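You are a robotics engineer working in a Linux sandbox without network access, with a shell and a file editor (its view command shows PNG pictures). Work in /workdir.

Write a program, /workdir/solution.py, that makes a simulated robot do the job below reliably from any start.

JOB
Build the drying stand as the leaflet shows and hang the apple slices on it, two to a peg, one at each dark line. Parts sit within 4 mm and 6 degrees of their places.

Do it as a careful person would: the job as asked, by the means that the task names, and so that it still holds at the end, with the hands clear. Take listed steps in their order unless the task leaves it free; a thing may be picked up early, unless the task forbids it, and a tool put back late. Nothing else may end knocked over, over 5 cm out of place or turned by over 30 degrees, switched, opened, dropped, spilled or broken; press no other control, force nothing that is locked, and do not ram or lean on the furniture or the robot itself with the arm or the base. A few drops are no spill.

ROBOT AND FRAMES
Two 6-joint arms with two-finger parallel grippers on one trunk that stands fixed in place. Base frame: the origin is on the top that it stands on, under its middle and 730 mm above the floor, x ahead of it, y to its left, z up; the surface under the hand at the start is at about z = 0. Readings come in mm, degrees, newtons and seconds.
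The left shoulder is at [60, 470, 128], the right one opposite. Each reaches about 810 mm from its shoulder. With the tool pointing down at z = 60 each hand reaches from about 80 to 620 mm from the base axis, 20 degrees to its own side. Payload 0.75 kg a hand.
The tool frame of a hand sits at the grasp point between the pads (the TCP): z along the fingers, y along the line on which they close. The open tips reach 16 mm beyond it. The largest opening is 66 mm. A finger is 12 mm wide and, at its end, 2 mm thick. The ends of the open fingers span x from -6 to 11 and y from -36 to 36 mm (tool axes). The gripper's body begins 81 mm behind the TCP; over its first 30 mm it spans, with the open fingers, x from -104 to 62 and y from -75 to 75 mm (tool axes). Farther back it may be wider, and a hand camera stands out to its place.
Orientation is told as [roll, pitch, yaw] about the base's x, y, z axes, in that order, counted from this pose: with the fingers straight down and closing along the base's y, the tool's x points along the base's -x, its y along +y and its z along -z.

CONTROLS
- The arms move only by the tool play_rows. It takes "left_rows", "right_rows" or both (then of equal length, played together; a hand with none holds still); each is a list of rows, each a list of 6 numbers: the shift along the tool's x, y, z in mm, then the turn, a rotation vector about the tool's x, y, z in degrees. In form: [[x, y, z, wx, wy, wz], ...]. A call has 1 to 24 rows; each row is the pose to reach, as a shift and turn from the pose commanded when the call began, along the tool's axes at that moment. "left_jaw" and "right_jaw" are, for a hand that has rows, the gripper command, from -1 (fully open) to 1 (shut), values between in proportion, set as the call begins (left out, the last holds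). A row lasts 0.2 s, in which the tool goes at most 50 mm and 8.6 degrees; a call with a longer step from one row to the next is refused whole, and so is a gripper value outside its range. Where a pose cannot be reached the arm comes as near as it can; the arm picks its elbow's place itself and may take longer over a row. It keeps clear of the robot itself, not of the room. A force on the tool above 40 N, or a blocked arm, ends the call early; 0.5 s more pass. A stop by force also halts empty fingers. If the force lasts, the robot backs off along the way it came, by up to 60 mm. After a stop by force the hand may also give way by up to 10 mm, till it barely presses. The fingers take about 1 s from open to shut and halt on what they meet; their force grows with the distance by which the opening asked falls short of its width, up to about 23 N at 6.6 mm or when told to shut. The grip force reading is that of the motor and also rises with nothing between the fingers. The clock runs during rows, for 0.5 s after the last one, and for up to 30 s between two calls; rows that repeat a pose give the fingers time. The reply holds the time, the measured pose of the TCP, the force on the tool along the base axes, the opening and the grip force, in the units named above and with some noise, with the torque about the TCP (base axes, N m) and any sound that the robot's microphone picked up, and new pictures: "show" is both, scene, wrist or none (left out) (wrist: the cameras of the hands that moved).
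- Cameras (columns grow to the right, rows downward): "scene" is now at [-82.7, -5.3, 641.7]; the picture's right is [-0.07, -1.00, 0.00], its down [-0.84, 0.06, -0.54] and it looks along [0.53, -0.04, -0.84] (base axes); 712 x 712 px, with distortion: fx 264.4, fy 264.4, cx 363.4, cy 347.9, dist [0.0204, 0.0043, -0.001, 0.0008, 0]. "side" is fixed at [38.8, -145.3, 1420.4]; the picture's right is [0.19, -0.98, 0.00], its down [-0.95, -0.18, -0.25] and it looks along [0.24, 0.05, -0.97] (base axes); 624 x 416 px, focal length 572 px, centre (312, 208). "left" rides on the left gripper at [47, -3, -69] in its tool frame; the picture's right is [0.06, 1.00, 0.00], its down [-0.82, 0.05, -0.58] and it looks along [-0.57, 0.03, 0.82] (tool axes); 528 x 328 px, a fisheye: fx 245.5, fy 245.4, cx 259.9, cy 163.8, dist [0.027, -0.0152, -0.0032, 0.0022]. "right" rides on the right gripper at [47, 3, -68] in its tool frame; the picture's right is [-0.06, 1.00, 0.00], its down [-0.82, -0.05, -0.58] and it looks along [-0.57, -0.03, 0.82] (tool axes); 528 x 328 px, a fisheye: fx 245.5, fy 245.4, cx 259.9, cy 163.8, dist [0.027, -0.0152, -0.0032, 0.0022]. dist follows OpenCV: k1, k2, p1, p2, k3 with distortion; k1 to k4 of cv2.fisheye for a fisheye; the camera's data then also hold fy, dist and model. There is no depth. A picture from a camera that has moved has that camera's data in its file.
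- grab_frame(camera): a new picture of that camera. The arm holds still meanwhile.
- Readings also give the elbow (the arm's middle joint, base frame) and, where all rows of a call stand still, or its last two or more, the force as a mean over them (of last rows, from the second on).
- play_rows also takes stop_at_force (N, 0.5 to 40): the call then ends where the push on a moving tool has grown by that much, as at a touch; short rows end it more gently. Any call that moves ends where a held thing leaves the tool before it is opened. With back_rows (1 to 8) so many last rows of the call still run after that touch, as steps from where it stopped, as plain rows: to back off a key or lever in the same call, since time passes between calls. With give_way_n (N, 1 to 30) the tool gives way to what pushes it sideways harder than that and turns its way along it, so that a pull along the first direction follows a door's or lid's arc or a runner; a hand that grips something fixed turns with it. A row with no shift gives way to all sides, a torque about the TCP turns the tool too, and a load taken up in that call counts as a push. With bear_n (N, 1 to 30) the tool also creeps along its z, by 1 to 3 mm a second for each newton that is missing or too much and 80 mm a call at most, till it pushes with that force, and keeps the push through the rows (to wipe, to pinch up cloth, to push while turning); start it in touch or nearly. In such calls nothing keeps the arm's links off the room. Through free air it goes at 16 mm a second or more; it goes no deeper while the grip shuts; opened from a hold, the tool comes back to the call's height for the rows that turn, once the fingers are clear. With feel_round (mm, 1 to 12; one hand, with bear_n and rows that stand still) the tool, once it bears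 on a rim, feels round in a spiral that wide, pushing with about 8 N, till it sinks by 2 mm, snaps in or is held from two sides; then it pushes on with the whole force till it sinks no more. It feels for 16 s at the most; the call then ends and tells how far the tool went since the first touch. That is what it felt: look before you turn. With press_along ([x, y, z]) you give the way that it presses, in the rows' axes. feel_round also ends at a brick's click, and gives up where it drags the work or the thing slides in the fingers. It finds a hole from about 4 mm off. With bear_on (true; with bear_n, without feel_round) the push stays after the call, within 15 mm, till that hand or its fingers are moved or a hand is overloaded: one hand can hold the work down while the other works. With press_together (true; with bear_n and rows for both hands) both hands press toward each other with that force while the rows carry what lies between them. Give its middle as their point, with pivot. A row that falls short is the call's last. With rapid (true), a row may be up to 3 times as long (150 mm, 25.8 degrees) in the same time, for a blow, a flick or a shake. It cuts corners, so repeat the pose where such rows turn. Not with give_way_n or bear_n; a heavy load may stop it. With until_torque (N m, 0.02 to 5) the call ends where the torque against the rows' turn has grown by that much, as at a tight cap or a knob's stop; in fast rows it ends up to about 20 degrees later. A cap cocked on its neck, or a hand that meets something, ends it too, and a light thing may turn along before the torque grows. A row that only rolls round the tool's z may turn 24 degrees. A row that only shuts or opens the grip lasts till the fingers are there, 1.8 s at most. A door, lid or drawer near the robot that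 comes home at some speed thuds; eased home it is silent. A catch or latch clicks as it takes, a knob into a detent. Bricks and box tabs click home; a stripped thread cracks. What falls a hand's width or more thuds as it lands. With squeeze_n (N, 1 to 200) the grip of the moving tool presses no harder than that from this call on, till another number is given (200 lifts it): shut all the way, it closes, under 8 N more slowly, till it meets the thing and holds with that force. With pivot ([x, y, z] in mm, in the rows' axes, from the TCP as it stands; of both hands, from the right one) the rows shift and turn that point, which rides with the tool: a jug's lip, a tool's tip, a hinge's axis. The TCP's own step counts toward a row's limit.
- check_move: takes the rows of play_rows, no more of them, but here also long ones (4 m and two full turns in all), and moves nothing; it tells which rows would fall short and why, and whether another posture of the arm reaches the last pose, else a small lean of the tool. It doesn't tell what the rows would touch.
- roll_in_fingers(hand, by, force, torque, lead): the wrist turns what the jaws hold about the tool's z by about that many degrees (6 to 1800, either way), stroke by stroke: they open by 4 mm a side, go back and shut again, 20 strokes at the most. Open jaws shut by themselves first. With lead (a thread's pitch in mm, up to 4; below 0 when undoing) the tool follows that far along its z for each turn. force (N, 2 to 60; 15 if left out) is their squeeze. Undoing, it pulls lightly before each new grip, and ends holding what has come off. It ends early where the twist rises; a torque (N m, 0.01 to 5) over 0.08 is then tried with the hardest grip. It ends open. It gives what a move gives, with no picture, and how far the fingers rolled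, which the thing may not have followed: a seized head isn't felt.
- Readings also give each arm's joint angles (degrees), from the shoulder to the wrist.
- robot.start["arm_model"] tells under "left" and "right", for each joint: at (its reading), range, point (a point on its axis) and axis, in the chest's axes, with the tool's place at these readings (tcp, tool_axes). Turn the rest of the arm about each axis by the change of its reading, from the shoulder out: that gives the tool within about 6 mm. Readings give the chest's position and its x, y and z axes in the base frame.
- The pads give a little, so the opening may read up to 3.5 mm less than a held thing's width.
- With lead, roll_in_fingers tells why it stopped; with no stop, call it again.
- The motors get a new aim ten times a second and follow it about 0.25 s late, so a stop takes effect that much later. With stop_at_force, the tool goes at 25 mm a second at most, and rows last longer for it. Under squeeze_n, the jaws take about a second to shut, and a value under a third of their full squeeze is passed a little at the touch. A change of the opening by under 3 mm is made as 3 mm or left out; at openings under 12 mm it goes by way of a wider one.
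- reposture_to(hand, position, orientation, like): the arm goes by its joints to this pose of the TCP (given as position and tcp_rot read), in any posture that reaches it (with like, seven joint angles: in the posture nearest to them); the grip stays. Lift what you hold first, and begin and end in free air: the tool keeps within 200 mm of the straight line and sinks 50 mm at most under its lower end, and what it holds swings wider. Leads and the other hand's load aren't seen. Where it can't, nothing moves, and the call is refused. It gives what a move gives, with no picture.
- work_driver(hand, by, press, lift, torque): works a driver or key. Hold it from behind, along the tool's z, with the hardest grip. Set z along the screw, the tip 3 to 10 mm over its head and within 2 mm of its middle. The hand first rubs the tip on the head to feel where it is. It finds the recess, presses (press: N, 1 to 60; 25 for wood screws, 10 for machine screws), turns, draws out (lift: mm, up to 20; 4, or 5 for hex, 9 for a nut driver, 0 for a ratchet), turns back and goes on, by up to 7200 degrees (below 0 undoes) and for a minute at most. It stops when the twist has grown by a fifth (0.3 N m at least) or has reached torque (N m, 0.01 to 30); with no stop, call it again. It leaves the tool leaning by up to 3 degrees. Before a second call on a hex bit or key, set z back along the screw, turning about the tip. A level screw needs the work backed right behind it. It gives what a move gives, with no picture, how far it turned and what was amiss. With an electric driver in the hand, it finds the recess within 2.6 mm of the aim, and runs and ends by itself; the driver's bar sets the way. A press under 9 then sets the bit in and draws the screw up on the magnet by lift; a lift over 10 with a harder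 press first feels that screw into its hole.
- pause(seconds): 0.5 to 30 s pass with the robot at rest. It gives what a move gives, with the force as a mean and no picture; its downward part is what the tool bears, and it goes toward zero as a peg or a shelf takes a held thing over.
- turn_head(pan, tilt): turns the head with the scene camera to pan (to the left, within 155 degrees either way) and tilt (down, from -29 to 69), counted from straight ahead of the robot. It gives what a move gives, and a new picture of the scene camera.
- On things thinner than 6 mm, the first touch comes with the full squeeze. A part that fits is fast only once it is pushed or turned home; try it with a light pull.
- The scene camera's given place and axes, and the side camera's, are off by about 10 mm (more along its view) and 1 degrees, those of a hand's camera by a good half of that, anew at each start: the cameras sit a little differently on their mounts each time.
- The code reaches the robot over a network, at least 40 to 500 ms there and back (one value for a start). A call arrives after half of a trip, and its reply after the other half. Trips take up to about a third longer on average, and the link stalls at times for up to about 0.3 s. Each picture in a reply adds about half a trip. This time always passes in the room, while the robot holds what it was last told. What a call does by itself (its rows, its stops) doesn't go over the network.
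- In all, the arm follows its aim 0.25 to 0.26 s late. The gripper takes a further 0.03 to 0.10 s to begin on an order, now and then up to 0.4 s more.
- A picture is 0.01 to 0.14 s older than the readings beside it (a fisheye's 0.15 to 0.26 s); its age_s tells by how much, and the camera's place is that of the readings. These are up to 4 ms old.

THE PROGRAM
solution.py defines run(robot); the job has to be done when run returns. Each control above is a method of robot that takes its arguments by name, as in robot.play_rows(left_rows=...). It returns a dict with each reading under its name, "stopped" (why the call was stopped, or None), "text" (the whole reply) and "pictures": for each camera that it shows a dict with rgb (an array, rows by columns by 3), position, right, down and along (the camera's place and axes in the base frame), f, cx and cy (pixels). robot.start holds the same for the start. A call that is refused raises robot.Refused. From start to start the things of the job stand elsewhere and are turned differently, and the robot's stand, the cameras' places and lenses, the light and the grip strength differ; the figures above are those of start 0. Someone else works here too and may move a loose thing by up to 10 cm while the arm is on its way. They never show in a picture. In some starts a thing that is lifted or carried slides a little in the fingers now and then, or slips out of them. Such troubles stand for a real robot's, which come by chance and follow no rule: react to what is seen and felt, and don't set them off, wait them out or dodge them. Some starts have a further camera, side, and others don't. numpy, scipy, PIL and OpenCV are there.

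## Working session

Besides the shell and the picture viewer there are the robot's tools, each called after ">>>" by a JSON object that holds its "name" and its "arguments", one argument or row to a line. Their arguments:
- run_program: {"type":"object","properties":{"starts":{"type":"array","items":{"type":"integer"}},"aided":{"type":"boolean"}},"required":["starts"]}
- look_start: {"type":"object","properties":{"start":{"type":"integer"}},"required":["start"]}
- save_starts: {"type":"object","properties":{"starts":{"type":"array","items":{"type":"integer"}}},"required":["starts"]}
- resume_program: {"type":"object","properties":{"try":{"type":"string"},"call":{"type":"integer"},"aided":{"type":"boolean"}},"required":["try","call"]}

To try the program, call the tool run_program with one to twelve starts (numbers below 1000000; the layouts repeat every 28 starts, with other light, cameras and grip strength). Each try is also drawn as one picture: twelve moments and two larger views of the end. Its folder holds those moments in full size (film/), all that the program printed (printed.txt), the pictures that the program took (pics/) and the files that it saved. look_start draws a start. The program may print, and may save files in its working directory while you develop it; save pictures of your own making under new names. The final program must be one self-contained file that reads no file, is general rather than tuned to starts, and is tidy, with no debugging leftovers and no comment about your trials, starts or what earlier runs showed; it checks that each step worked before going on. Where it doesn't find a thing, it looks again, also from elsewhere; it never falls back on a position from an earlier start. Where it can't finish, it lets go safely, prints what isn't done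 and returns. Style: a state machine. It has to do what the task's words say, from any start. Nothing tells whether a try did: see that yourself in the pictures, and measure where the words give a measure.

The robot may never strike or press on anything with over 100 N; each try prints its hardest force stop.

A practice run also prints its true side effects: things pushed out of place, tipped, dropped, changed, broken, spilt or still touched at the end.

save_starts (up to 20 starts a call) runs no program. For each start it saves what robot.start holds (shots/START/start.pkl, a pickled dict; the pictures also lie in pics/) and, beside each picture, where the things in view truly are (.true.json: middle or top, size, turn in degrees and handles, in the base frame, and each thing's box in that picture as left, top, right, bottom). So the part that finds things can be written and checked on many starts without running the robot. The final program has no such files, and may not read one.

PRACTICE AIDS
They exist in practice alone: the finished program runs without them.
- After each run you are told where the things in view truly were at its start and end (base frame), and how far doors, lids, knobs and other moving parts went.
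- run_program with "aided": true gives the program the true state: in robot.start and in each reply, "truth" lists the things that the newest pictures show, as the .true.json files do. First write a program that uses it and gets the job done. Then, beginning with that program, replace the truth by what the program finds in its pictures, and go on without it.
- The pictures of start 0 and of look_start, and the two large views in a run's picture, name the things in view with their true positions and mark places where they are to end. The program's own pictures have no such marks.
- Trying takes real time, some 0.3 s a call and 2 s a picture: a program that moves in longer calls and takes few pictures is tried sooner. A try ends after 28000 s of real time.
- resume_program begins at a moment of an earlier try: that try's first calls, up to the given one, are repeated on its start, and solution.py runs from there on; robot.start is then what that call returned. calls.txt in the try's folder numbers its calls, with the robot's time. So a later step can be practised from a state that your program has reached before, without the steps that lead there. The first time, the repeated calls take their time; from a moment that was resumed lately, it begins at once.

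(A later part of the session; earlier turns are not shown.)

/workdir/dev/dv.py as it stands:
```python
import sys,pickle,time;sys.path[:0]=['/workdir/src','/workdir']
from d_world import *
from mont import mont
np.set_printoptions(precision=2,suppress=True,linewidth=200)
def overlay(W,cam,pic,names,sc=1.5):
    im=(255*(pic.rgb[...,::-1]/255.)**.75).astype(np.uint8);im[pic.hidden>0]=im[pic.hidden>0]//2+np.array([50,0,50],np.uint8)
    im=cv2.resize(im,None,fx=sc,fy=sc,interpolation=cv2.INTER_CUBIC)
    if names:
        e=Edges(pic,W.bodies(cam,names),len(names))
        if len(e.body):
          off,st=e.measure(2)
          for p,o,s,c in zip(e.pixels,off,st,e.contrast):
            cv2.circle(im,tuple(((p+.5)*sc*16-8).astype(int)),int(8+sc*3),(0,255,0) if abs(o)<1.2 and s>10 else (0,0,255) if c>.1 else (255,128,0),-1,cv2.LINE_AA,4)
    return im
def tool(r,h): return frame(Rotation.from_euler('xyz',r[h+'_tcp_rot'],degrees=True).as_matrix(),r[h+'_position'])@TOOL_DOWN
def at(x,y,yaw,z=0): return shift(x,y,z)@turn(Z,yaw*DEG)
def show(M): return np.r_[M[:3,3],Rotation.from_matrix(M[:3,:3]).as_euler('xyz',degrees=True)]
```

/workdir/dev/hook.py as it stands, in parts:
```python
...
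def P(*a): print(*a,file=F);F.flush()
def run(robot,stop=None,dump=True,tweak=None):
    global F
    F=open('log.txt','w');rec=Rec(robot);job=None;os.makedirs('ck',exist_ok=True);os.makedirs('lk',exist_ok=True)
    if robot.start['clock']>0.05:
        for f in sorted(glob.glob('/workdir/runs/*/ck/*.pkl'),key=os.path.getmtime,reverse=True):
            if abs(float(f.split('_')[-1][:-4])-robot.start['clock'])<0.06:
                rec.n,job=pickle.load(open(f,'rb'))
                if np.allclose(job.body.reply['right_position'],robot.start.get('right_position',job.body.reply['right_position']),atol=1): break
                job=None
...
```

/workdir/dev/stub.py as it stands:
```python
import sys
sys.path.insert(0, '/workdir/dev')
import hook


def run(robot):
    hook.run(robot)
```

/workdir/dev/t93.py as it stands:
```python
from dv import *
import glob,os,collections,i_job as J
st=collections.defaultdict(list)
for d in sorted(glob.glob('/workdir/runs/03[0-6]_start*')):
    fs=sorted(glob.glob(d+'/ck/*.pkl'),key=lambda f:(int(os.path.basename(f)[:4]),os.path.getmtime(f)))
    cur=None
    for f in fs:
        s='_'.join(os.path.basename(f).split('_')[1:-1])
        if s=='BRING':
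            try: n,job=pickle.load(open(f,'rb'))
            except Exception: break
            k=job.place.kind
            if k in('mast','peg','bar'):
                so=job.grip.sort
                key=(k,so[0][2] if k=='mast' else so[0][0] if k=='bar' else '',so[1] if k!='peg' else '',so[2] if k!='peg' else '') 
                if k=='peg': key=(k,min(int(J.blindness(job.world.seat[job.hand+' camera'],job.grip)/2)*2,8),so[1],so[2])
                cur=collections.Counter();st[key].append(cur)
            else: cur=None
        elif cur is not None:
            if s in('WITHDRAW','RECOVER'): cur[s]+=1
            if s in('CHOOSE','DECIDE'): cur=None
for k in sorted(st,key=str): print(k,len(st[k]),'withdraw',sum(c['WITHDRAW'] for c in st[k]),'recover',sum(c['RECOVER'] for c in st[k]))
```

```bash
cd /workdir; sed -n 40,168p src/g_arms.py; grep -n "def has_room" -A14 src/d_world.py
```

```text
        self.play[:, 1] = np.clip(self.play[:, 1], 0.2 * FRICTION, 3 * FRICTION)
        self.cov -= gain[:, :, None] * lever[:, None]


class Body:
    """The robot's arms, grippers and cameras, in terms of where the tools truly are."""

    def __init__(self, robot, world):
        self.robot, self.world = robot, world
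        self.drives = {hand: Drive(hand) for hand in HANDS}
        self.read(robot.start)

    def read(self, reply):
        self.reply = reply
        for hand in HANDS:
            self.world.read_joints(hand, solve(hand, read_tool(reply, hand)))
            self.world.opening[hand] = reply[hand + "_grip_width"]

    def anchor(self, hand, joints):
        """Commands a posture outright, so that the command is known again."""
        drive = self.drives[hand]
        command = drive.command_for(joints, 0)
        tool = forward(hand, command)
        angles = Rotation.from_matrix((tool @ TOOL_DOWN)[:3, :3]).as_euler("xyz", degrees=True)
        self.read(self.robot.reposture_to(hand=hand, position=tool[:3, 3].tolist(), orientation=angles.tolist(),
                                          like=np.insert(command * MIRROR[hand] / DEG, 2, 0).tolist()))
        drive.command, drive.aim, drive.way = command, joints, np.zeros(6)

    def play(self, hand, commands, **options):
        """Sends commands for the joints as rows for the tool."""
        drive = self.drives[hand]
        for first in range(0, len(commands), MOST_ROWS):
            part = np.array(commands[first:first + MOST_ROWS])
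            steps = inverse(forward(hand, drive.command)) @ forward(hand, part)
            rows = [(untwist(step) / np.repeat([1, DEG], 3)).tolist() for step in steps]
            self.read(self.robot.play_rows(**{hand + "_rows": rows}, **options))
            drive.command = part[-1]
            if self.reply["stopped"] or "out of reach" in self.reply["text"]:
                drive.command = None
                raise Trouble(f"the {hand} arm was stopped: {self.reply['stopped'] or 'out of reach'}")

    def follow(self, hand, postures, speed, free=True):
        """Moves through postures, as the joints should read them, by at most speed mm in a row.

        A free move starts from where the arm is and teaches its drive; one in contact goes on from the last aim.
        """
        drive = self.drives[hand]
        if drive.command is None:
            self.anchor(hand, self.world.joints[hand])
        before = self.world.joints[hand]
        commands, moving = [drive.command], np.zeros(6, bool)
        for last, joints in zip([before if free else drive.aim, *postures], postures):
            if leeway(joints) < min(-2.5, leeway(last) - 0.5):
                raise Trouble(f"the {hand} arm can't reach there")
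            moving |= abs(joints - last) > STILL
            drive.way = np.where(abs(joints - last) > STILL, np.sign(joints - last), drive.way * moving)
            commands.append(drive.command_for(joints, drive.way))
        drive.aim = postures[-1]
        self.play(hand, paced(hand, np.array(commands), speed) + [commands[-1]] * 2)
        if free:
            drive.learn(before, self.world.joints[hand], moving)

    def slide(self, hand, tool, speed=12, free=True):
        """Moves the tool straight to a pose."""
        start = self.world.true_tool(hand, self.world.joints[hand] if free else self.drives[hand].aim)
        self.follow(hand, [self.world.joints_for(hand, pose) for pose in between(start, tool)], speed, free)

    def settle(self, hand, tool, spot=np.eye(4), within=(0.7, 0.7, 1.2)):
        """Slides to a pose and corrects what the soft joints leave, till a spot of the tool is within so many mm."""
        for attempt in range(10):
            miss = untwist(inverse(tool @ spot) @ self.world.pose(hand) @ spot)
            if max(np.linalg.norm(miss[:3] / within), np.linalg.norm(miss[3:]) / (0.6 * DEG)) < 1 + attempt / 10:
                break
            self.slide(hand, tool)

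    def creep(self, hand, tool, spot, within):
        """Goes on toward a pose with no joint turning back, so that none jumps about within its play.

        The errors of a spot of the tool are weighed against each other by the twist that is within bounds.
        """
        drive, joints = self.drives[hand], self.world.joints[hand]
        miss = untwist(inverse(self.world.pose(hand) @ spot) @ tool @ spot)
        motion = adjoint(inverse(spot)) @ jacobian(hand, joints) * drive.way
        step = drive.way * nnls(motion / within[:, None], miss / within)[0]
        drive.play[:, 0] += drive.command_for(joints, drive.way) - drive.command
        drive.aim, command = joints + step, drive.command + step
        self.play(hand, paced(hand, np.array([drive.command, command]), 3) + [command] * 2)

    def travel(self, hand, tool):
        """Moves the tool to a pose on a way that keeps clear of everything."""
        world = self.world
        route = Space(world, hand, world.opening[hand]).route(solve(hand, world.pose(hand)), solve(hand, tool))
        if route is None:
            raise Trouble(f"the {hand} arm finds no free way")
        way = np.concatenate([np.linspace(a, b, int(abs(b - a).max() / 0.15) + 2)[1:] for a, b in zip(route, route[1:])])
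        postures = [world.joints_for(hand, pose) for pose in forward(hand, way)]
        self.follow(hand, postures, 28 if world.children(hand) else 40)

    def relax(self, hand):
        """Takes the pull off the joints, so that the arm stays where it is."""
        self.drives[hand].aim = self.world.joints[hand]
        self.follow(hand, [self.world.joints[hand]], 12, False)

    def grip(self, hand, opening, squeeze=200):
        jaw = {hand + "_jaw": max(1 - 2 * opening / OPEN, -1)}
        self.play(hand, [self.drives[hand].command] * 5, squeeze_n=squeeze, **jaw)

    def picture(self, camera):
        """A picture from the head, or from a hand that stands still."""
        if camera == "scene":
            picture = Picture(self.robot.grab_frame(camera=camera)["pictures"][camera])
            self.world.head = picture.pose
            return picture
        hand = self.world.parent[camera]
        self.play(hand, [self.drives[hand].command], show="wrist")
        picture = Picture(self.reply["pictures"][hand])
        picture.hide_fingers(inverse(self.world.seat[camera]), self.world.opening[hand])
        return picture


def paced(hand, commands, speed):
    """Rows along a path of commands that start and end gently."""
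    tools = forward(hand, commands)
    steps = [max(distance, 6.5 * angle, 1e-6) for distance, angle in map(gap, tools, tools[1:])]
    along = np.r_[0, np.cumsum(np.maximum(steps, abs(np.diff(commands, axis=0)).max(1) * 200))]
    count = int(np.ceil(along[-1] / speed)) + 2 * (along[-1] > 2 * speed)
    strides = np.minimum(np.minimum(np.arange(1, count + 1), np.arange(count, 0, -1)) / 3, 1)
    marks = np.cumsum(strides) / strides.sum() * along[-1]
    return list(np.stack([np.interp(marks, along, column) for column in commands.T], 1))
141:    def has_room(self, kind, pose, others):
142-        """Whether a thing could be there without lying within these others or within the table."""
143-        points = carry(pose, SHAPES[kind].filling(150))
144-        depths = [SHAPES[kind_of(name)].distance(carry(inverse(at), points)) for name, at in zip(others, self.poses(others))]
145-        return (np.min([points[:, Z], *depths], 0) < -1.5).mean() < 0.04
146-
147-    def arm_bodies(self, hand):
148-        tool = self.pose(hand)
149-        frames = links(hand, solve(hand, tool))
150-        return [(gripper_shape(round(self.opening[hand])), tool), (UPPER_ARM_SHAPE, frames[1]), (FOREARM_SHAPE, frames[2])]
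151-
152-    def bodies(self, camera, names):
153-        """Shapes and poses in the camera's frame: first those named, then all that may lie before or behind them."""
154-        names = names + [name for name in self.things() if name not in names]
155-        eye, *poses = self.poses([camera] + names)
```

```bash
cd /workdir; cp dev/stub.py solution.py
sed -i 's/def run(robot,stop=None,dump=True/def run(robot,stop=None,dump=True/' dev/hook.py; cat dev/sm.py; rm -rf runs/039_start1{65,66,67,68,70,71,72,73,74,75,76}/pics
```

```text
"""terse summary of a run's log"""
import sys,glob,re
for d in sorted(sum((glob.glob(f'/workdir/runs/{a}*') for a in sys.argv[1:]),[])):
    print('#',d.split('/')[-1]);line='';lastm=''
    for l in open(d+'/log.txt'):
        l=l.rstrip()
        if l.startswith('=='):
            w=l.split();st=w[4]
            if st in('PICK','ADJUST'): print(line);line=f'{w[1]} '+'ADJUST '*(st=='ADJUST')+''.join(x[0] if not x.isdigit() else x for x in w[6:-1] if x not in('line','of','peg'))+' '
            elif st=='DECIDE': line+=w[-1][0].upper()
            elif st in('HAND_OVER','LINE_UP','PUSH','THREAD','RECOVER','SEEK','CHECK','WITHDRAW','PUT_DOWN','INSPECT','GIVE_UP'): line+={'HAND_OVER':'>','LINE_UP':' l','PUSH':'p','THREAD':'t'}.get(st,' '+st)
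        elif re.match(r' +m\d+ ',l): lastm=l.strip()
        elif re.match(r' +c\d+ |push',l): pass
        elif l.startswith('     ['):
            v=[float(x) for x in l[l.index('[')+1:l.index(']')].split()];line+='%.0f,'%(v[2] if re.match(r'c\d+ (ADJUST )?[sf] ',line) else -v[1])
        elif l.startswith('seated'): line+=' '+re.sub(r' +',' ',l[7:])
        elif l.startswith('unseen'): line+=' unseen<'+lastm[:60]+'>'
        else: line+='\n   !! '+l[:150]+(' <'+lastm[:110]+'>' if 'should be' in l else '')+'\n   '
    print(line)
```

>>> {"name": "run_program", "arguments": {
  "starts": [169,177,178,179,180,181,182,183,184,185,186,187]
}}

```text
start 169: the program ran to its end; ended at 1255 s after 633 calls; force stops 0; side effects: none; picture: runs/040_start169/film.png
truly, at the start (base frame, mm): drying stand foot middle [461.0, -122.0, 29.0], turned -97.0 degrees; forked mast middle [141.0, 21.0, 73.0], turned 158.0 degrees; cross bar middle [267.0, -101.0, 15.0], turned 112.0 degrees; drying peg middle [445.0, 216.0, 27.0], turned -116.0 degrees; cored apple slice middle [299.0, -366.0, 38.0], turned -102.0 degrees; cored apple slice middle [283.0, -444.0, 38.0], turned -102.0 degrees; drying peg middle [426.0, 177.0, 27.0], turned -116.0 degrees; cored apple slice middle [342.0, -375.0, 38.0], turned -102.0 degrees; cored apple slice middle [326.0, -453.0, 38.0], turned -102.0 degrees; drying peg middle [408.0, 140.0, 27.0], turned -116.0 degrees; cored apple slice middle [385.0, -384.0, 38.0], turned -102.0 degrees; cored apple slice middle [369.0, -462.0, 38.0], turned -102.0 degrees; drying peg middle [390.0, 103.0, 27.0], turned -116.0 degrees; cored apple slice middle [428.0, -393.0, 38.0], turned -102.0 degrees; cored apple slice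 middle [412.0, -471.0, 38.0], turned -102.0 degrees; peg rest middle [408.0, 163.0, 14.0], turned -116.0 degrees
truly, at the end (base frame, mm): drying stand foot middle [461.0, -122.0, 29.0], turned -97.0 degrees; forked mast middle [514.0, -128.0, 97.0], turned 83.0 degrees; cross bar middle [512.0, -128.0, 155.0], turned 83.0 degrees; drying peg middle [441.0, -245.0, 148.0], turned 81.0 degrees; cored apple slice middle [479.0, 2.0, 143.0], turned -90.0 degrees; cored apple slice middle [459.0, -167.0, 143.0], turned -95.0 degrees; drying peg middle [450.0, -166.0, 148.0], turned 85.0 degrees; cored apple slice middle [470.0, -78.0, 143.0], turned 90.0 degrees; cored apple slice middle [451.0, -247.0, 143.0], turned 84.0 degrees; drying peg middle [460.0, -77.0, 148.0], turned -106.0 degrees; cored apple slice middle [433.0, 5.0, 138.0], turned 91.0 degrees; cored apple slice middle [414.0, -162.0, 138.0], turned -98.0 degrees; drying peg middle [470.0, 2.0, 148.0], turned -100.0 degrees; cored apple slice middle [423.0, -73.0, 138.0], turned 88.0 degrees; cored apple slice middle [404.0, -239.0, 138.0], turned -99.0 degrees; slice rack middle [356.0, -418.0, 12.0], turned -102.0 degrees
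undone [] end DONE 14 calls 633 real 1317

start 177: the program ran to its end; ended at 1089 s after 536 calls; force stops 0; side effects: none; picture: runs/040_start177/film.png
truly, at the start (base frame, mm): drying stand foot middle [455.0, -136.0, 29.0], turned -95.0 degrees; forked mast middle [277.0, 116.0, 73.0], turned -81.0 degrees; cross bar middle [151.0, -53.0, 15.0], turned -85.0 degrees; drying peg middle [491.0, 211.0, 27.0], turned -107.0 degrees; cored apple slice middle [458.0, -399.0, 38.0], turned -115.0 degrees; cored apple slice middle [425.0, -471.0, 38.0], turned -115.0 degrees; drying peg middle [478.0, 170.0, 27.0], turned -107.0 degrees; cored apple slice middle [498.0, -417.0, 38.0], turned -115.0 degrees; cored apple slice middle [465.0, -490.0, 38.0], turned -115.0 degrees; drying peg middle [466.0, 131.0, 27.0], turned -107.0 degrees; cored apple slice middle [538.0, -435.0, 38.0], turned -115.0 degrees; cored apple slice middle [505.0, -508.0, 38.0], turned -115.0 degrees; drying peg middle [454.0, 91.0, 27.0], turned -107.0 degrees; cored apple slice middle [578.0, -454.0, 38.0], turned -115.0 degrees; cored apple slice middle [545.0, -526.0, 38.0], turned -115.0 degrees; peg rest middle [463.0, 154.0, 14.0], turned -107.0 degrees
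truly, at the end (base frame, mm): drying stand foot middle [455.0, -136.0, 29.0], turned -95.0 degrees; forked mast middle [508.0, -141.0, 97.0], turned -95.0 degrees; cross bar middle [507.0, -141.0, 155.0], turned 85.0 degrees; drying peg middle [439.0, -263.0, 148.0], turned 86.0 degrees; cored apple slice middle [469.0, -11.0, 143.0], turned 105.0 degrees; cored apple slice middle [456.0, -180.0, 143.0], turned -94.0 degrees; drying peg middle [446.0, -181.0, 148.0], turned 83.0 degrees; cored apple slice middle [462.0, -93.0, 143.0], turned -92.0 degrees; cored apple slice middle [447.0, -265.0, 143.0], turned 94.0 degrees; drying peg middle [453.0, -92.0, 148.0], turned -104.0 degrees; cored apple slice middle [424.0, -6.0, 138.0], turned -94.0 degrees; cored apple slice middle [408.0, -176.0, 138.0], turned -97.0 degrees; drying peg middle [460.0, -11.0, 148.0], turned -101.0 degrees; cored apple slice middle [416.0, -88.0, 138.0], turned 90.0 degrees; cored apple slice middle [400.0, -262.0, 138.0], turned -90.0 degrees; slice rack middle [501.0, -462.0, 12.0], turned -115.0 degrees
undone [] end DONE 14 calls 536 real 1201

start 178: the program ran to its end; ended at 1180 s after 562 calls; force stops 0; side effects: none; picture: runs/040_start178/film.png
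truly, at the start (base frame, mm): drying stand foot middle [441.0, -90.0, 29.0], turned -94.0 degrees; forked mast middle [305.0, 167.0, 73.0], turned 2.0 degrees; cross bar middle [222.0, -65.0, 15.0], turned 98.0 degrees; drying peg middle [445.0, 311.0, 27.0], turned -101.0 degrees; cored apple slice middle [348.0, -372.0, 38.0], turned -99.0 degrees; cored apple slice middle [336.0, -451.0, 38.0], turned -99.0 degrees; drying peg middle [437.0, 269.0, 27.0], turned -101.0 degrees; cored apple slice middle [392.0, -379.0, 38.0], turned -99.0 degrees; cored apple slice middle [380.0, -458.0, 38.0], turned -99.0 degrees; drying peg middle [430.0, 229.0, 27.0], turned -101.0 degrees; cored apple slice middle [435.0, -385.0, 38.0], turned -99.0 degrees; cored apple slice middle [424.0, -464.0, 38.0], turned -99.0 degrees; drying peg middle [422.0, 188.0, 27.0], turned -101.0 degrees; cored apple slice middle [479.0, -392.0, 38.0], turned -99.0 degrees; cored apple slice middle [467.0, -471.0, 38.0], turned -99.0 degrees; peg rest middle [424.0, 251.0, 14.0], turned -101.0 degrees
truly, at the end (base frame, mm): drying stand foot middle [440.0, -90.0, 29.0], turned -94.0 degrees; forked mast middle [494.0, -94.0, 97.0], turned -94.0 degrees; cross bar middle [492.0, -94.0, 155.0], turned 86.0 degrees; drying peg middle [427.0, -214.0, 148.0], turned 81.0 degrees; cored apple slice middle [453.0, 35.0, 143.0], turned -89.0 degrees; cored apple slice middle [442.0, -134.0, 143.0], turned -95.0 degrees; drying peg middle [432.0, -133.0, 148.0], turned 83.0 degrees; cored apple slice middle [447.0, -47.0, 143.0], turned -91.0 degrees; cored apple slice middle [437.0, -216.0, 143.0], turned -97.0 degrees; drying peg middle [438.0, -47.0, 148.0], turned -97.0 degrees; cored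 apple slice middle [409.0, 39.0, 138.0], turned 92.0 degrees; cored apple slice middle [395.0, -129.0, 138.0], turned -96.0 degrees; drying peg middle [443.0, 35.0, 148.0], turned -99.0 degrees; cored apple slice middle [399.0, -44.0, 138.0], turned -91.0 degrees; cored apple slice middle [390.0, -212.0, 138.0], turned -97.0 degrees; slice rack middle [407.0, -422.0, 12.0], turned -99.0 degrees
undone [] end DONE 14 calls 562 real 1271

start 179: the program ran to its end; ended at 1106 s after 535 calls; force stops 0; side effects: none; picture: runs/040_start179/film.png
truly, at the start (base frame, mm): drying stand foot middle [423.0, -174.0, 29.0], turned 179.0 degrees; forked mast middle [172.0, 107.0, 73.0], turned -65.0 degrees; cross bar middle [112.0, -122.0, 15.0], turned -87.0 degrees; drying peg middle [325.0, 192.0, 27.0], turned -89.0 degrees; cored apple slice middle [214.0, -331.0, 38.0], turned -90.0 degrees; cored apple slice middle [215.0, -411.0, 38.0], turned -90.0 degrees; drying peg middle [326.0, 148.0, 27.0], turned -89.0 degrees; cored apple slice middle [258.0, -331.0, 38.0], turned -90.0 degrees; cored apple slice middle [259.0, -411.0, 38.0], turned -90.0 degrees; drying peg middle [327.0, 108.0, 27.0], turned -89.0 degrees; cored apple slice middle [302.0, -330.0, 38.0], turned -90.0 degrees; cored apple slice middle [303.0, -410.0, 38.0], turned -90.0 degrees; drying peg middle [328.0, 66.0, 27.0], turned -89.0 degrees; cored apple slice middle [346.0, -330.0, 38.0], turned -90.0 degrees; cored apple slice middle [347.0, -410.0, 38.0], turned -90.0 degrees; peg rest middle [317.0, 128.0, 14.0], turned -89.0 degrees
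truly, at the end (base frame, mm): drying stand foot middle [423.0, -174.0, 29.0], turned 179.0 degrees; forked mast middle [421.0, -228.0, 97.0], turned 179.0 degrees; cross bar middle [421.0, -226.0, 155.0], turned -1.0 degrees; drying peg middle [299.0, -166.0, 148.0], turned 176.0 degrees; cored apple slice middle [298.0, -176.0, 143.0], turned 180.0 degrees; cored apple slice middle [376.0, -179.0, 143.0], turned -176.0 degrees; drying peg middle [378.0, -168.0, 148.0], turned -177.0 degrees; cored apple slice middle [467.0, -180.0, 143.0], turned 5.0 degrees; cored apple slice middle [545.0, -181.0, 143.0], turned 2.0 degrees; drying peg middle [469.0, -170.0, 148.0], turned 179.0 degrees; cored apple slice middle [545.0, -135.0, 138.0], turned 12.0 degrees; cored apple slice middle [378.0, -132.0, 138.0], turned 0.0 degrees; drying peg middle [545.0, -172.0, 148.0], turned 180.0 degrees; cored apple slice middle [470.0, -133.0, 138.0], turned 4.0 degrees; cored apple slice middle [300.0, -129.0, 138.0], turned 174.0 degrees; slice rack middle [280.0, -371.0, 12.0], turned -90.0 degrees
undone [] end DONE 14 calls 535 real 1228

start 180: the program ran to its end; ended at 1139 s after 549 calls; force stops 0; side effects: none; picture: runs/040_start180/film.png
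truly, at the start (base frame, mm): drying stand foot middle [315.0, -176.0, 29.0], turned -88.0 degrees; forked mast middle [129.0, -4.0, 73.0], turned 40.0 degrees; cross bar middle [46.0, -124.0, 15.0], turned -164.0 degrees; drying peg middle [366.0, 171.0, 27.0], turned -96.0 degrees; cored apple slice middle [232.0, -400.0, 38.0], turned -105.0 degrees; cored apple slice middle [212.0, -477.0, 38.0], turned -105.0 degrees; drying peg middle [361.0, 127.0, 27.0], turned -96.0 degrees; cored apple slice middle [275.0, -411.0, 38.0], turned -105.0 degrees; cored apple slice middle [254.0, -488.0, 38.0], turned -105.0 degrees; drying peg middle [357.0, 87.0, 27.0], turned -96.0 degrees; cored apple slice middle [317.0, -423.0, 38.0], turned -105.0 degrees; cored apple slice middle [296.0, -500.0, 38.0], turned -105.0 degrees; drying peg middle [353.0, 45.0, 27.0], turned -96.0 degrees; cored apple slice middle [360.0, -434.0, 38.0], turned -105.0 degrees; cored apple slice middle [339.0, -511.0, 38.0], turned -105.0 degrees; peg rest middle [349.0, 108.0, 14.0], turned -96.0 degrees
truly, at the end (base frame, mm): drying stand foot middle [315.0, -176.0, 29.0], turned -88.0 degrees; forked mast middle [368.0, -174.0, 97.0], turned 92.0 degrees; cross bar middle [366.0, -175.0, 155.0], turned -88.0 degrees; drying peg middle [314.0, -301.0, 148.0], turned 92.0 degrees; cored apple slice middle [312.0, -51.0, 143.0], turned 94.0 degrees; cored apple slice middle [321.0, -221.0, 143.0], turned -85.0 degrees; drying peg middle [311.0, -221.0, 148.0], turned -90.0 degrees; cored apple slice middle [315.0, -130.0, 143.0], turned 93.0 degrees; cored apple slice middle [324.0, -300.0, 143.0], turned -87.0 degrees; drying peg middle [307.0, -131.0, 148.0], turned -93.0 degrees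; cored apple slice middle [269.0, -50.0, 138.0], turned 93.0 degrees; cored apple slice middle [274.0, -221.0, 138.0], turned 93.0 degrees; drying peg middle [304.0, -50.0, 148.0], turned -94.0 degrees; cored apple slice middle [272.0, -132.0, 138.0], turned 93.0 degrees; cored apple slice middle [279.0, -302.0, 138.0], turned -90.0 degrees; slice rack middle [285.0, -456.0, 12.0], turned -105.0 degrees
undone [] end DONE 14 calls 549 real 1220

start 181: the program ran to its end; ended at 1274 s after 634 calls; force stops 0; side effects: none; picture: runs/040_start181/film.png
truly, at the start (base frame, mm): drying stand foot middle [353.0, -129.0, 29.0], turned 86.0 degrees; forked mast middle [253.0, 102.0, 73.0], turned 168.0 degrees; cross bar middle [111.0, 2.0, 15.0], turned 99.0 degrees; drying peg middle [427.0, 217.0, 27.0], turned -105.0 degrees; cored apple slice middle [283.0, -485.0, 38.0], turned -58.0 degrees; cored apple slice middle [326.0, -552.0, 38.0], turned -58.0 degrees; drying peg middle [416.0, 175.0, 27.0], turned -105.0 degrees; cored apple slice middle [320.0, -461.0, 38.0], turned -58.0 degrees; cored apple slice middle [363.0, -528.0, 38.0], turned -58.0 degrees; drying peg middle [405.0, 136.0, 27.0], turned -105.0 degrees; cored apple slice middle [358.0, -437.0, 38.0], turned -58.0 degrees; cored apple slice middle [400.0, -505.0, 38.0], turned -58.0 degrees; drying peg middle [394.0, 96.0, 27.0], turned -105.0 degrees; cored apple slice middle [395.0, -414.0, 38.0], turned -58.0 degrees; cored apple slice middle [438.0, -481.0, 38.0], turned -58.0 degrees; peg rest middle [401.0, 159.0, 14.0], turned -105.0 degrees
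truly, at the end (base frame, mm): drying stand foot middle [353.0, -129.0, 29.0], turned 86.0 degrees; forked mast middle [300.0, -125.0, 97.0], turned 86.0 degrees; cross bar middle [302.0, -125.0, 155.0], turned 86.0 degrees; drying peg middle [350.0, -255.0, 148.0], turned -99.0 degrees; cored apple slice middle [346.0, -176.0, 143.0], turned -95.0 degrees; cored apple slice middle [341.0, -254.0, 143.0], turned 84.0 degrees; drying peg middle [356.0, -176.0, 148.0], turned -101.0 degrees; cored apple slice middle [360.0, -2.0, 143.0], turned -97.0 degrees; cored apple slice middle [393.0, -182.0, 138.0], turned 80.0 degrees; drying peg middle [362.0, -85.0, 148.0], turned 86.0 degrees; cored apple slice middle [352.0, -83.0, 143.0], turned 79.0 degrees; cored apple slice middle [387.0, -257.0, 138.0], turned -97.0 degrees; drying peg middle [369.0, -3.0, 148.0], turned 89.0 degrees; cored apple slice middle [403.0, -4.0, 138.0], turned -99.0 degrees; cored apple slice middle [398.0, -89.0, 138.0], turned -97.0 degrees; slice rack middle [360.0, -483.0, 12.0], turned -58.0 degrees
undone ['hole 2'] end DONE 14 calls 634 real 1344

start 182: the program ran to its end; ended at 1106 s after 570 calls; force stops 0; side effects: none; picture: runs/040_start182/film.png
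truly, at the start (base frame, mm): drying stand foot middle [397.0, -158.0, 29.0], turned 104.0 degrees; forked mast middle [170.0, 111.0, 73.0], turned 3.0 degrees; cross bar middle [208.0, -209.0, 15.0], turned -102.0 degrees; drying peg middle [395.0, 203.0, 27.0], turned -75.0 degrees; cored apple slice middle [401.0, -396.0, 38.0], turned -88.0 degrees; cored apple slice middle [403.0, -476.0, 38.0], turned -88.0 degrees; drying peg middle [406.0, 160.0, 27.0], turned -75.0 degrees; cored apple slice middle [445.0, -395.0, 38.0], turned -88.0 degrees; cored apple slice middle [447.0, -475.0, 38.0], turned -88.0 degrees; drying peg middle [416.0, 121.0, 27.0], turned -75.0 degrees; cored apple slice middle [489.0, -393.0, 38.0], turned -88.0 degrees; cored apple slice middle [491.0, -473.0, 38.0], turned -88.0 degrees; drying peg middle [427.0, 81.0, 27.0], turned -75.0 degrees; cored apple slice middle [533.0, -392.0, 38.0], turned -88.0 degrees; cored apple slice middle [535.0, -472.0, 38.0], turned -88.0 degrees; peg rest middle [401.0, 138.0, 14.0], turned -75.0 degrees
truly, at the end (base frame, mm): drying stand foot middle [397.0, -158.0, 29.0], turned 104.0 degrees; forked mast middle [345.0, -172.0, 97.0], turned -76.0 degrees; cross bar middle [347.0, -172.0, 155.0], turned -76.0 degrees; drying peg middle [433.0, -276.0, 148.0], turned 138.0 degrees; cored apple slice middle [361.0, -39.0, 143.0], turned 83.0 degrees; cored apple slice middle [403.0, -203.0, 143.0], turned 98.0 degrees; drying peg middle [413.0, -201.0, 148.0], turned 135.0 degrees; cored apple slice middle [381.0, -114.0, 143.0], turned 86.0 degrees; cored apple slice middle [425.0, -278.0, 143.0], turned 100.0 degrees; drying peg middle [391.0, -112.0, 148.0], turned 138.0 degrees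; cored apple slice middle [406.0, -28.0, 138.0], turned -82.0 degrees; cored apple slice middle [449.0, -191.0, 138.0], turned 98.0 degrees; drying peg middle [372.0, -37.0, 148.0], turned 108.0 degrees; cored apple slice middle [425.0, -101.0, 138.0], turned -80.0 degrees; cored apple slice middle [471.0, -264.0, 137.0], turned 100.0 degrees; slice rack middle [467.0, -434.0, 12.0], turned -89.0 degrees
undone [] end DONE 14 calls 570 real 1222

start 183: the program ran to its end; ended at 1221 s after 597 calls; force stops 0; side effects: none; picture: runs/040_start183/film.png
truly, at the start (base frame, mm): drying stand foot middle [552.0, -181.0, 29.0], turned -173.0 degrees; forked mast middle [230.0, -189.0, 73.0], turned -164.0 degrees; cross bar middle [305.0, 21.0, 15.0], turned -174.0 degrees; drying peg middle [456.0, 218.0, 27.0], turned -118.0 degrees; cored apple slice middle [399.0, -453.0, 38.0], turned -63.0 degrees; cored apple slice middle [436.0, -525.0, 38.0], turned -63.0 degrees; drying peg middle [436.0, 180.0, 27.0], turned -118.0 degrees; cored apple slice middle [439.0, -433.0, 38.0], turned -63.0 degrees; cored apple slice middle [475.0, -505.0, 38.0], turned -63.0 degrees; drying peg middle [417.0, 144.0, 27.0], turned -118.0 degrees; cored apple slice middle [478.0, -413.0, 38.0], turned -63.0 degrees; cored apple slice middle [514.0, -485.0, 38.0], turned -63.0 degrees; drying peg middle [397.0, 107.0, 27.0], turned -118.0 degrees; cored apple slice middle [517.0, -393.0, 38.0], turned -63.0 degrees; cored apple slice middle [553.0, -465.0, 38.0], turned -63.0 degrees; peg rest middle [417.0, 167.0, 14.0], turned -118.0 degrees
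truly, at the end (base frame, mm): drying stand foot middle [552.0, -181.0, 29.0], turned -173.0 degrees; forked mast middle [558.0, -234.0, 97.0], turned 7.0 degrees; cross bar middle [557.0, -232.0, 155.0], turned -173.0 degrees; drying peg middle [428.0, -191.0, 148.0], turned 6.0 degrees; cored apple slice middle [506.0, -189.0, 143.0], turned 14.0 degrees; cored apple slice middle [430.0, -202.0, 143.0], turned 10.0 degrees; drying peg middle [506.0, -181.0, 148.0], turned 11.0 degrees; cored apple slice middle [678.0, -171.0, 143.0], turned 28.0 degrees; cored apple slice middle [597.0, -179.0, 143.0], turned 29.0 degrees; drying peg middle [595.0, -170.0, 148.0], turned 9.0 degrees; cored apple slice middle [501.0, -145.0, 138.0], turned 13.0 degrees; cored apple slice middle [672.0, -124.0, 138.0], turned 28.0 degrees; drying peg middle [676.0, -160.0, 148.0], turned 9.0 degrees; cored apple slice middle [426.0, -153.0, 138.0], turned -174.0 degrees; cored apple slice middle [590.0, -135.0, 138.0], turned 18.0 degrees; slice rack middle [475.0, -459.0, 12.0], turned -63.0 degrees
undone [] end DONE 14 calls 597 real 1315

start 184: the program ran to its end; ended at 1542 s after 799 calls; force stops 0; side effects: none; picture: runs/040_start184/film.png
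truly, at the start (base frame, mm): drying stand foot middle [342.0, -53.0, 29.0], turned 0.0 degrees; forked mast middle [53.0, 269.0, 73.0], turned 83.0 degrees; cross bar middle [-6.0, 131.0, 15.0], turned 161.0 degrees; drying peg middle [233.0, 361.0, 27.0], turned -114.0 degrees; cored apple slice middle [155.0, -229.0, 38.0], turned -99.0 degrees; cored apple slice middle [143.0, -308.0, 38.0], turned -99.0 degrees; drying peg middle [215.0, 321.0, 27.0], turned -114.0 degrees; cored apple slice middle [199.0, -236.0, 38.0], turned -99.0 degrees; cored apple slice middle [187.0, -315.0, 38.0], turned -99.0 degrees; drying peg middle [199.0, 284.0, 27.0], turned -114.0 degrees; cored apple slice middle [242.0, -243.0, 38.0], turned -99.0 degrees; cored apple slice middle [230.0, -322.0, 38.0], turned -99.0 degrees; drying peg middle [182.0, 246.0, 27.0], turned -114.0 degrees; cored apple slice middle [286.0, -249.0, 38.0], turned -99.0 degrees; cored apple slice middle [274.0, -328.0, 38.0], turned -99.0 degrees; slice rack middle [214.0, -279.0, 12.0], turned -99.0 degrees
truly, at the end (base frame, mm): drying stand foot middle [340.0, -49.0, 29.0], turned -2.0 degrees; forked mast middle [341.0, 5.0, 97.0], turned 178.0 degrees; cross bar middle [341.0, 3.0, 155.0], turned 178.0 degrees; drying peg middle [213.0, -49.0, 148.0], turned 167.0 degrees; cored apple slice middle [291.0, -90.0, 138.0], turned 179.0 degrees; cored apple slice middle [295.0, -43.0, 143.0], turned -4.0 degrees; drying peg middle [293.0, -52.0, 148.0], turned -7.0 degrees; cored apple slice middle [464.0, -95.0, 138.0], turned 176.0 degrees; cored apple slice middle [464.0, -52.0, 143.0], turned 174.0 degrees; drying peg middle [384.0, -56.0, 148.0], turned 179.0 degrees; cored apple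 slice middle [210.0, -86.0, 138.0], turned 178.0 degrees; cored apple slice middle [212.0, -39.0, 143.0], turned -2.0 degrees; drying peg middle [464.0, -59.0, 148.0], turned 177.0 degrees; cored apple slice middle [383.0, -92.0, 138.0], turned -6.0 degrees; cored apple slice middle [384.0, -44.0, 143.0], turned 177.0 degrees; leaflet middle [484.0, 383.0, 133.0], turned -97.0 degrees
undone [] end DONE 14 calls 799 real 1654

start 185: the program ran to its end; ended at 1104 s after 535 calls; force stops 0; side effects: none; picture: runs/040_start185/film.png
truly, at the start (base frame, mm): drying stand foot middle [363.0, -134.0, 29.0], turned -96.0 degrees; forked mast middle [438.0, 259.0, 73.0], turned -89.0 degrees; cross bar middle [166.0, -81.0, 15.0], turned 101.0 degrees; drying peg middle [287.0, 229.0, 27.0], turned -74.0 degrees; cored apple slice middle [340.0, -392.0, 38.0], turned -93.0 degrees; cored apple slice middle [336.0, -472.0, 38.0], turned -93.0 degrees; drying peg middle [300.0, 187.0, 27.0], turned -74.0 degrees; cored apple slice middle [384.0, -394.0, 38.0], turned -93.0 degrees; cored apple slice middle [379.0, -474.0, 38.0], turned -93.0 degrees; drying peg middle [311.0, 148.0, 27.0], turned -74.0 degrees; cored apple slice middle [428.0, -397.0, 38.0], turned -93.0 degrees; cored apple slice middle [423.0, -476.0, 38.0], turned -93.0 degrees; drying peg middle [323.0, 108.0, 27.0], turned -74.0 degrees; cored apple slice middle [472.0, -399.0, 38.0], turned -93.0 degrees; cored apple slice middle [467.0, -479.0, 38.0], turned -93.0 degrees; peg rest middle [296.0, 165.0, 14.0], turned -74.0 degrees
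truly, at the end (base frame, mm): drying stand foot middle [363.0, -134.0, 29.0], turned -96.0 degrees; forked mast middle [416.0, -139.0, 97.0], turned -96.0 degrees; cross bar middle [414.0, -140.0, 155.0], turned -96.0 degrees; drying peg middle [344.0, -258.0, 148.0], turned 83.0 degrees; cored apple slice middle [380.0, -13.0, 143.0], turned 92.0 degrees; cored apple slice middle [362.0, -180.0, 143.0], turned 86.0 degrees; drying peg middle [352.0, -178.0, 148.0], turned -100.0 degrees; cored apple slice middle [371.0, -88.0, 143.0], turned 90.0 degrees; cored apple slice middle [354.0, -259.0, 143.0], turned 86.0 degrees; drying peg middle [362.0, -88.0, 148.0], turned -101.0 degrees; cored apple slice middle [334.0, -7.0, 138.0], turned 90.0 degrees; cored apple slice middle [316.0, -176.0, 138.0], turned 86.0 degrees; drying peg middle [370.0, -11.0, 148.0], turned -93.0 degrees; cored apple slice middle [326.0, -83.0, 138.0], turned 85.0 degrees; cored apple slice middle [307.0, -254.0, 138.0], turned 86.0 degrees; slice rack middle [402.0, -435.0, 12.0], turned -93.0 degrees
undone [] end DONE 14 calls 535 real 1182

start 186: the program ran to its end; ended at 1080 s after 535 calls; force stops 0; side effects: none; picture: runs/040_start186/film.png
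truly, at the start (base frame, mm): drying stand foot middle [460.0, -133.0, 29.0], turned -90.0 degrees; forked mast middle [212.0, -168.0, 73.0], turned -37.0 degrees; cross bar middle [316.0, -181.0, 15.0], turned -83.0 degrees; drying peg middle [395.0, 231.0, 27.0], turned -91.0 degrees; cored apple slice middle [292.0, -409.0, 38.0], turned -102.0 degrees; cored apple slice middle [275.0, -487.0, 38.0], turned -102.0 degrees; drying peg middle [394.0, 188.0, 27.0], turned -91.0 degrees; cored apple slice middle [335.0, -418.0, 38.0], turned -102.0 degrees; cored apple slice middle [318.0, -496.0, 38.0], turned -102.0 degrees; drying peg middle [394.0, 147.0, 27.0], turned -91.0 degrees; cored apple slice middle [378.0, -427.0, 38.0], turned -102.0 degrees; cored apple slice middle [361.0, -506.0, 38.0], turned -102.0 degrees; drying peg middle [394.0, 105.0, 27.0], turned -91.0 degrees; cored apple slice middle [421.0, -437.0, 38.0], turned -102.0 degrees; cored apple slice middle [404.0, -515.0, 38.0], turned -102.0 degrees; peg rest middle [384.0, 167.0, 14.0], turned -91.0 degrees
truly, at the end (base frame, mm): drying stand foot middle [460.0, -133.0, 29.0], turned -90.0 degrees; forked mast middle [514.0, -133.0, 97.0], turned -90.0 degrees; cross bar middle [512.0, -133.0, 155.0], turned -90.0 degrees; drying peg middle [455.0, -258.0, 149.0], turned 88.0 degrees; cored apple slice middle [463.0, -8.0, 143.0], turned 95.0 degrees; cored apple slice middle [465.0, -176.0, 143.0], turned -85.0 degrees; drying peg middle [455.0, -177.0, 148.0], turned 90.0 degrees; cored apple slice middle [465.0, -90.0, 143.0], turned -87.0 degrees; cored apple slice middle [465.0, -258.0, 144.0], turned -92.0 degrees; drying peg middle [455.0, -90.0, 148.0], turned -93.0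 degrees; cored apple slice middle [421.0, -6.0, 138.0], turned -90.0 degrees; cored apple slice middle [418.0, -176.0, 138.0], turned -93.0 degrees; drying peg middle [456.0, -7.0, 148.0], turned -96.0 degrees; cored apple slice middle [417.0, -91.0, 138.0], turned -88.0 degrees; cored apple slice middle [420.0, -257.0, 139.0], turned -93.0 degrees; slice rack middle [347.0, -462.0, 12.0], turned -102.0 degrees
undone [] end DONE 14 calls 535 real 1166

start 187: the program ran to its end; ended at 1095 s after 551 calls; force stops 0; side effects: none; picture: runs/040_start187/film.png
truly, at the start (base frame, mm): drying stand foot middle [528.0, -124.0, 29.0], turned -2.0 degrees; forked mast middle [347.0, 283.0, 73.0], turned -116.0 degrees; cross bar middle [187.0, -255.0, 15.0], turned 121.0 degrees; drying peg middle [382.0, 152.0, 27.0], turned -122.0 degrees; cored apple slice middle [411.0, -302.0, 38.0], turned -85.0 degrees; cored apple slice middle [418.0, -382.0, 38.0], turned -85.0 degrees; drying peg middle [359.0, 115.0, 27.0], turned -122.0 degrees; cored apple slice middle [455.0, -299.0, 38.0], turned -85.0 degrees; cored apple slice middle [462.0, -378.0, 38.0], turned -85.0 degrees; drying peg middle [337.0, 81.0, 27.0], turned -122.0 degrees; cored apple slice middle [498.0, -295.0, 38.0], turned -85.0 degrees; cored apple slice middle [505.0, -374.0, 38.0], turned -85.0 degrees; drying peg middle [315.0, 46.0, 27.0], turned -122.0 degrees; cored apple slice middle [542.0, -291.0, 38.0], turned -85.0 degrees; cored apple slice middle [549.0, -371.0, 38.0], turned -85.0 degrees; peg rest middle [340.0, 104.0, 14.0], turned -122.0 degrees
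truly, at the end (base frame, mm): drying stand foot middle [528.0, -124.0, 29.0], turned -2.0 degrees; forked mast middle [530.0, -70.0, 97.0], turned 178.0 degrees; cross bar middle [530.0, -72.0, 155.0], turned -3.0 degrees; drying peg middle [403.0, -124.0, 148.0], turned 173.0 degrees; cored apple slice middle [651.0, -125.0, 143.0], turned -10.0 degrees; cored apple slice middle [481.0, -119.0, 143.0], turned 175.0 degrees; drying peg middle [481.0, -127.0, 148.0], turned -36.0 degrees; cored apple slice middle [572.0, -123.0, 143.0], turned -11.0 degrees; cored apple slice middle [402.0, -113.0, 143.0], turned -4.0 degrees; drying peg middle [572.0, -131.0, 148.0], turned -12.0 degrees; cored apple slice middle [650.0, -171.0, 138.0], turned -25.0 degrees; cored apple slice middle [478.0, -163.0, 138.0], turned 180.0 degrees; drying peg middle [651.0, -135.0, 148.0], turned -153.0 degrees; cored apple slice middle [571.0, -169.0, 138.0], turned -9.0 degrees; cored apple slice middle [400.0, -159.0, 138.0], turned -4.0 degrees; slice rack middle [479.0, -337.0, 12.0], turned -85.0 degrees
undone [] end DONE 14 calls 551 real 1150
```

```bash
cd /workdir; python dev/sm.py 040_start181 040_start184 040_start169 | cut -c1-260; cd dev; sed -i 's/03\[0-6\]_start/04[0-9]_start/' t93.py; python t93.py
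```

```text
# 040_start169

c22 s R lp29,18,p6,p-1, [ 0. 0. -1.3 0. -0.3 0.1]
c60 f R lp17,p5,p-0, [ 0.2 0.2 -0.1 -0.3 0.2 0.1]
c94 h1 L lp20,17,p8,p0, [ 0.1 -0.4 0. 1.2 -0. 0.6]
c129 h2 L lp22,14,p5,p0, [ 0.1 -0.6 0.1 0.9 -0. 1.6]
c163 h3 L>R lp21,17,p9,p4,p0, [-0.2 -0.4 0. 1.4 -0. -0.8]
c220 h4 L>R lp20,14,p9,p3,p0, [-0. -4.1 -0. 2.2 -0. 0.4] CHECK [ 0.1 -4.3 -0. 1.2 -0. 1.3] [ 0. -3.9 -0. 2.1 -0. 0.7] [-0.1 -3.6 -0. 2.1 0. 0.8]
c286 ADJUST h4 4,p3, [-0.2 -2.9 -0. 1.8 -0. -1.9] CHECK [-0.1 -2.8 -0. 1.8 -0. -1.8] [-0.2 -2.9 -0.1 1.9 -0. -1.8] [-0.1 -2.5 -0. 1.9 0. -1.8]
c312 ADJUST h4 3,p0, [-0.1 -0.5 -0. 1.6 0. -0.9] INSPECT CHECK [-0.1 -3.7 0.1 1.2 -0. -1.9] [-0.2 -3.3 -0.1 1.9 0. -2.6] [-0.2 -3.7 -0. 1.4 0. -2.6]
c344 ADJUST h3 3,p0, [-0.2 -0.4 0. 1.7 -0. -0.3] INSPECT
c369 i3 R lt71, [-0.5 -0.2 0. 0.5 0. -0.3]
c399 i1 R lt69, [-0. -0.4 -0.1 -0.1 0. 0.1]
c429 i4 R lt68, [ 0.8 0.6 -0. -0.5 0. -0.3]
c461 i2 R lt70, [ 0.3 0.3 -0.2 0.4 -0. -0.4]
c494 o3 R lt21, [ 0.4 0. -0.1 -0.4 0. 0.2]
c525 o1 R lt23, [-0. -0.8 -0.1 -0. 0. -0.3]
c560 o4 R lt22, [-0.5 -0.2 -0.1 -0.9 -0. 0. ]
c593 o2 R lt23, [ 0.2 -0.5 -0.1 -1.3 0. 0.6] INSPECT
   !! undone []
   
# 040_start181

c24 s L lp24,p12,p0, [-0. -0.1 -0.8 0. -0. 0. ]
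c60 f R lp16,p2,p-0, [ 0. -0.1 -0.1 -0. -0.4 -0.2]
c93 h4 L lp20,22,p21,13,p6,p1, [ 0.1 -0.7 -0. 1.1 -0. 0.7]
c133 h3 L lp17,p10,p4,p0, [-0.1 -0.8 0. 0.8 0. -1.2]
c168 h2 L>R lp16,p10,p3,p0, [-0. -0.5 -0. 1.7 -0. -0.1]
c222 h1 L>R lp20,21,p16,p9,p2,p0, [-0.1 -0.6 -0. 1.6 -0. -0.4] INSPECT CHECK [ 0.2 -6.2 -0.2 2.4 -0. 0.8] [ 0.2 -6.2 -0. 2.5 -0. 0.4] [ 0.2 -6.1 -0. 2.6 -0. 0.5]
c297 ADJUST h4 6,p6,5,p5,4, WITHDRAW [-0.1 -4.3 0. 2. 0. -2. ] CHECK [-0.1 -5.5 0. 0.9 0. -1.3] [-0.1 -4.9 0. 2. -0. -2.4] [-0.1 -4.8 0. 2.1 -0. -2.4]
c330 ADJUST h4 5,p0, [ 0.2 -0.7 -0.1 1.5 -0. 0.1] INSPECT
c353 i2 R lt69, [-0.5 0.9 -0.1 -0.1 0. 0.2]
c385 i4 R lt68, [0.3 0.7 0. 0.6 0. 2.1]
c417 i1 R lt69, [ 0.1 -0.2 -0.1 0.3 0. 0.3]
c449 i3 R lt68, [0.4 1.6 0. 1. 0. 0.2]
c482 o2 R lt24, [-0.1 -0.5 -0.1 0.3 0. -1. ]
c515 o4 R lt23, [ 0.5 1.5 0.1 0.3 0. -0.5]
c547 o1 R lt23, [-0.1 -0.3 -0.1 -0.8 0. -0.2]
c578 o3 R lt22, [ 0.3 0.3 -0. -0. 0. -0.2] INSPECT CHECK [-0.4 -4.4 -0. 5.5 0. -2.8] [-0.1 -3.4 -0.3 3.7 -0. -2.1] [-0.3 -3.3 -0. 4.7 0. -2.5] CHECK [ 0. -2.9 -0.1 3.9 0. -1. ] [ 0. -1.6 -0.1 3.3 -0. -0.6] CHECK [-1.1 1.2 -0.3 0.4 -0. 0.7] CHECK [ 0.2 0.2 -0. 
   !! undone ['hole 2']
   
# 040_start184

c23 s L lp24,p17,16,p12,6,p6,2,p2, [ 0.1 -0. -0.7 0.1 0.5 0.4]
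c67 f 
   !! Trouble in PICK: the left arm finds no free way
    RECOVER SEEK
c83 f L
   !! Trouble in BRING: the left arm finds no free way
    RECOVERL lp18,24,p24,21, WITHDRAW46, lp15,p4,p-0, [ 0.8 -0.1 3.5 0.2 0.8 0. ] CHECK [-0.2 0.1 -0.2 0.1 -0.2 -0. ]
c157 h4 L>R lp20,21,p13,p6,p0, [ 0.2 -0.4 0. 1.5 0. 0.5]
c215 h3 L>R lp14,p8,p0, [ 0.1 -0.4 -0.1 1.9 0. 0.2]
c266 h2 L lp20,15,p6,p1, [-0. -0. -0. 1.7 0. 0.7]
c308 h1 L lp23, WITHDRAW26, lp23, WITHDRAW28, lp23, WITHDRAW28, lp23, WITHDRAW27,L>R>L lp22,22,p22,22, WITHDRAW26, lp22, WITHDRAW27, lp23, WITHDRAW25, lp22,22, WITHDRAW28, lp16,p7,p0, [-0.2 -0.1 -0. 2. 0. -1.6] INSPECT
c509 i2 R lt69, [-0.5 -0. -0.1 1.5 0. -0.1]
c540 i4 
   !! Trouble in PICK: the right arm was stopped: stopped in row 7 (right hand): the held thing left the tool; the commanded pose is now the measured one
    RECOVER SEEK
c568 i4 R lt69, [-0.3 -1.9 -0.2 0.1 0. 0.5]
c600 i1 R lt68, [-0.6 0.5 -0. 0.1 0. -0. ]
c631 i3 R lt68, [ 0.7 1.6 -0. 0.2 0. 0.9]
c665 o2 R lt24, [-0.7 -1.3 -0.1 -0.4 0. 0.2]
c696 o4 R lt24, [ 0.7 -0.5 0. -0.7 0. -0.1]
c727 o1 R lt22, [ 0. -1.6 -0.1 -1.1 0. 0.4]
c757 o3 R lt24, [ 0.2 0.5 -0. 0.6 0. 0.7] INSPECT CHECK [-0.3 2.6 -0.4 -0.3 0. 0.2] [ 0.1 2.6 -0.2 0.2 0. 0.7]
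   !! undone []
   
('bar', -30, 0, -15) 1 withdraw 0 recover 0
('bar', 30, 0, -30) 1 withdraw 1 recover 0
('bar', 30, 0, 0) 3 withdraw 0 recover 0
('bar', 30, 0, 15) 1 withdraw 0 recover 0
('bar', 30, 0, 30) 4 withdraw 0 recover 0
('bar', 30, 0, 45) 3 withdraw 1 recover 1
('mast', 124, 0, -15) 2 withdraw 0 recover 0
('mast', 124, 0, 0) 1 withdraw 0 recover 0
('mast', 124, 0, 75) 7 withdraw 0 recover 0
('mast', 95, 90, 75) 2 withdraw 0 recover 0
('peg', 0, -90, -20) 4 withdraw 4 recover 0
('peg', 0, -90, 0) 1 withdraw 0 recover 0
('peg', 0, -90, 15) 3 withdraw 0 recover 0
('peg', 0, -90, 30) 10 withdraw 0 recover 0
('peg', 0, -90, 38) 10 withdraw 0 recover 0
('peg', 0, -90, 45) 12 withdraw 1 recover 0
('peg', 2, -90, -20) 1 withdraw 0 recover 0
('peg', 2, -90, 15) 1 withdraw 0 recover 0
('peg', 2, -90, 38) 1 withdraw 0 recover 0
('peg', 4, -90, -20) 1 withdraw 4 recover 0
('peg', 6, -90, 15) 1 withdraw 0 recover 0
('peg', 6, 90, 0) 4 withdraw 1 recover 0
```

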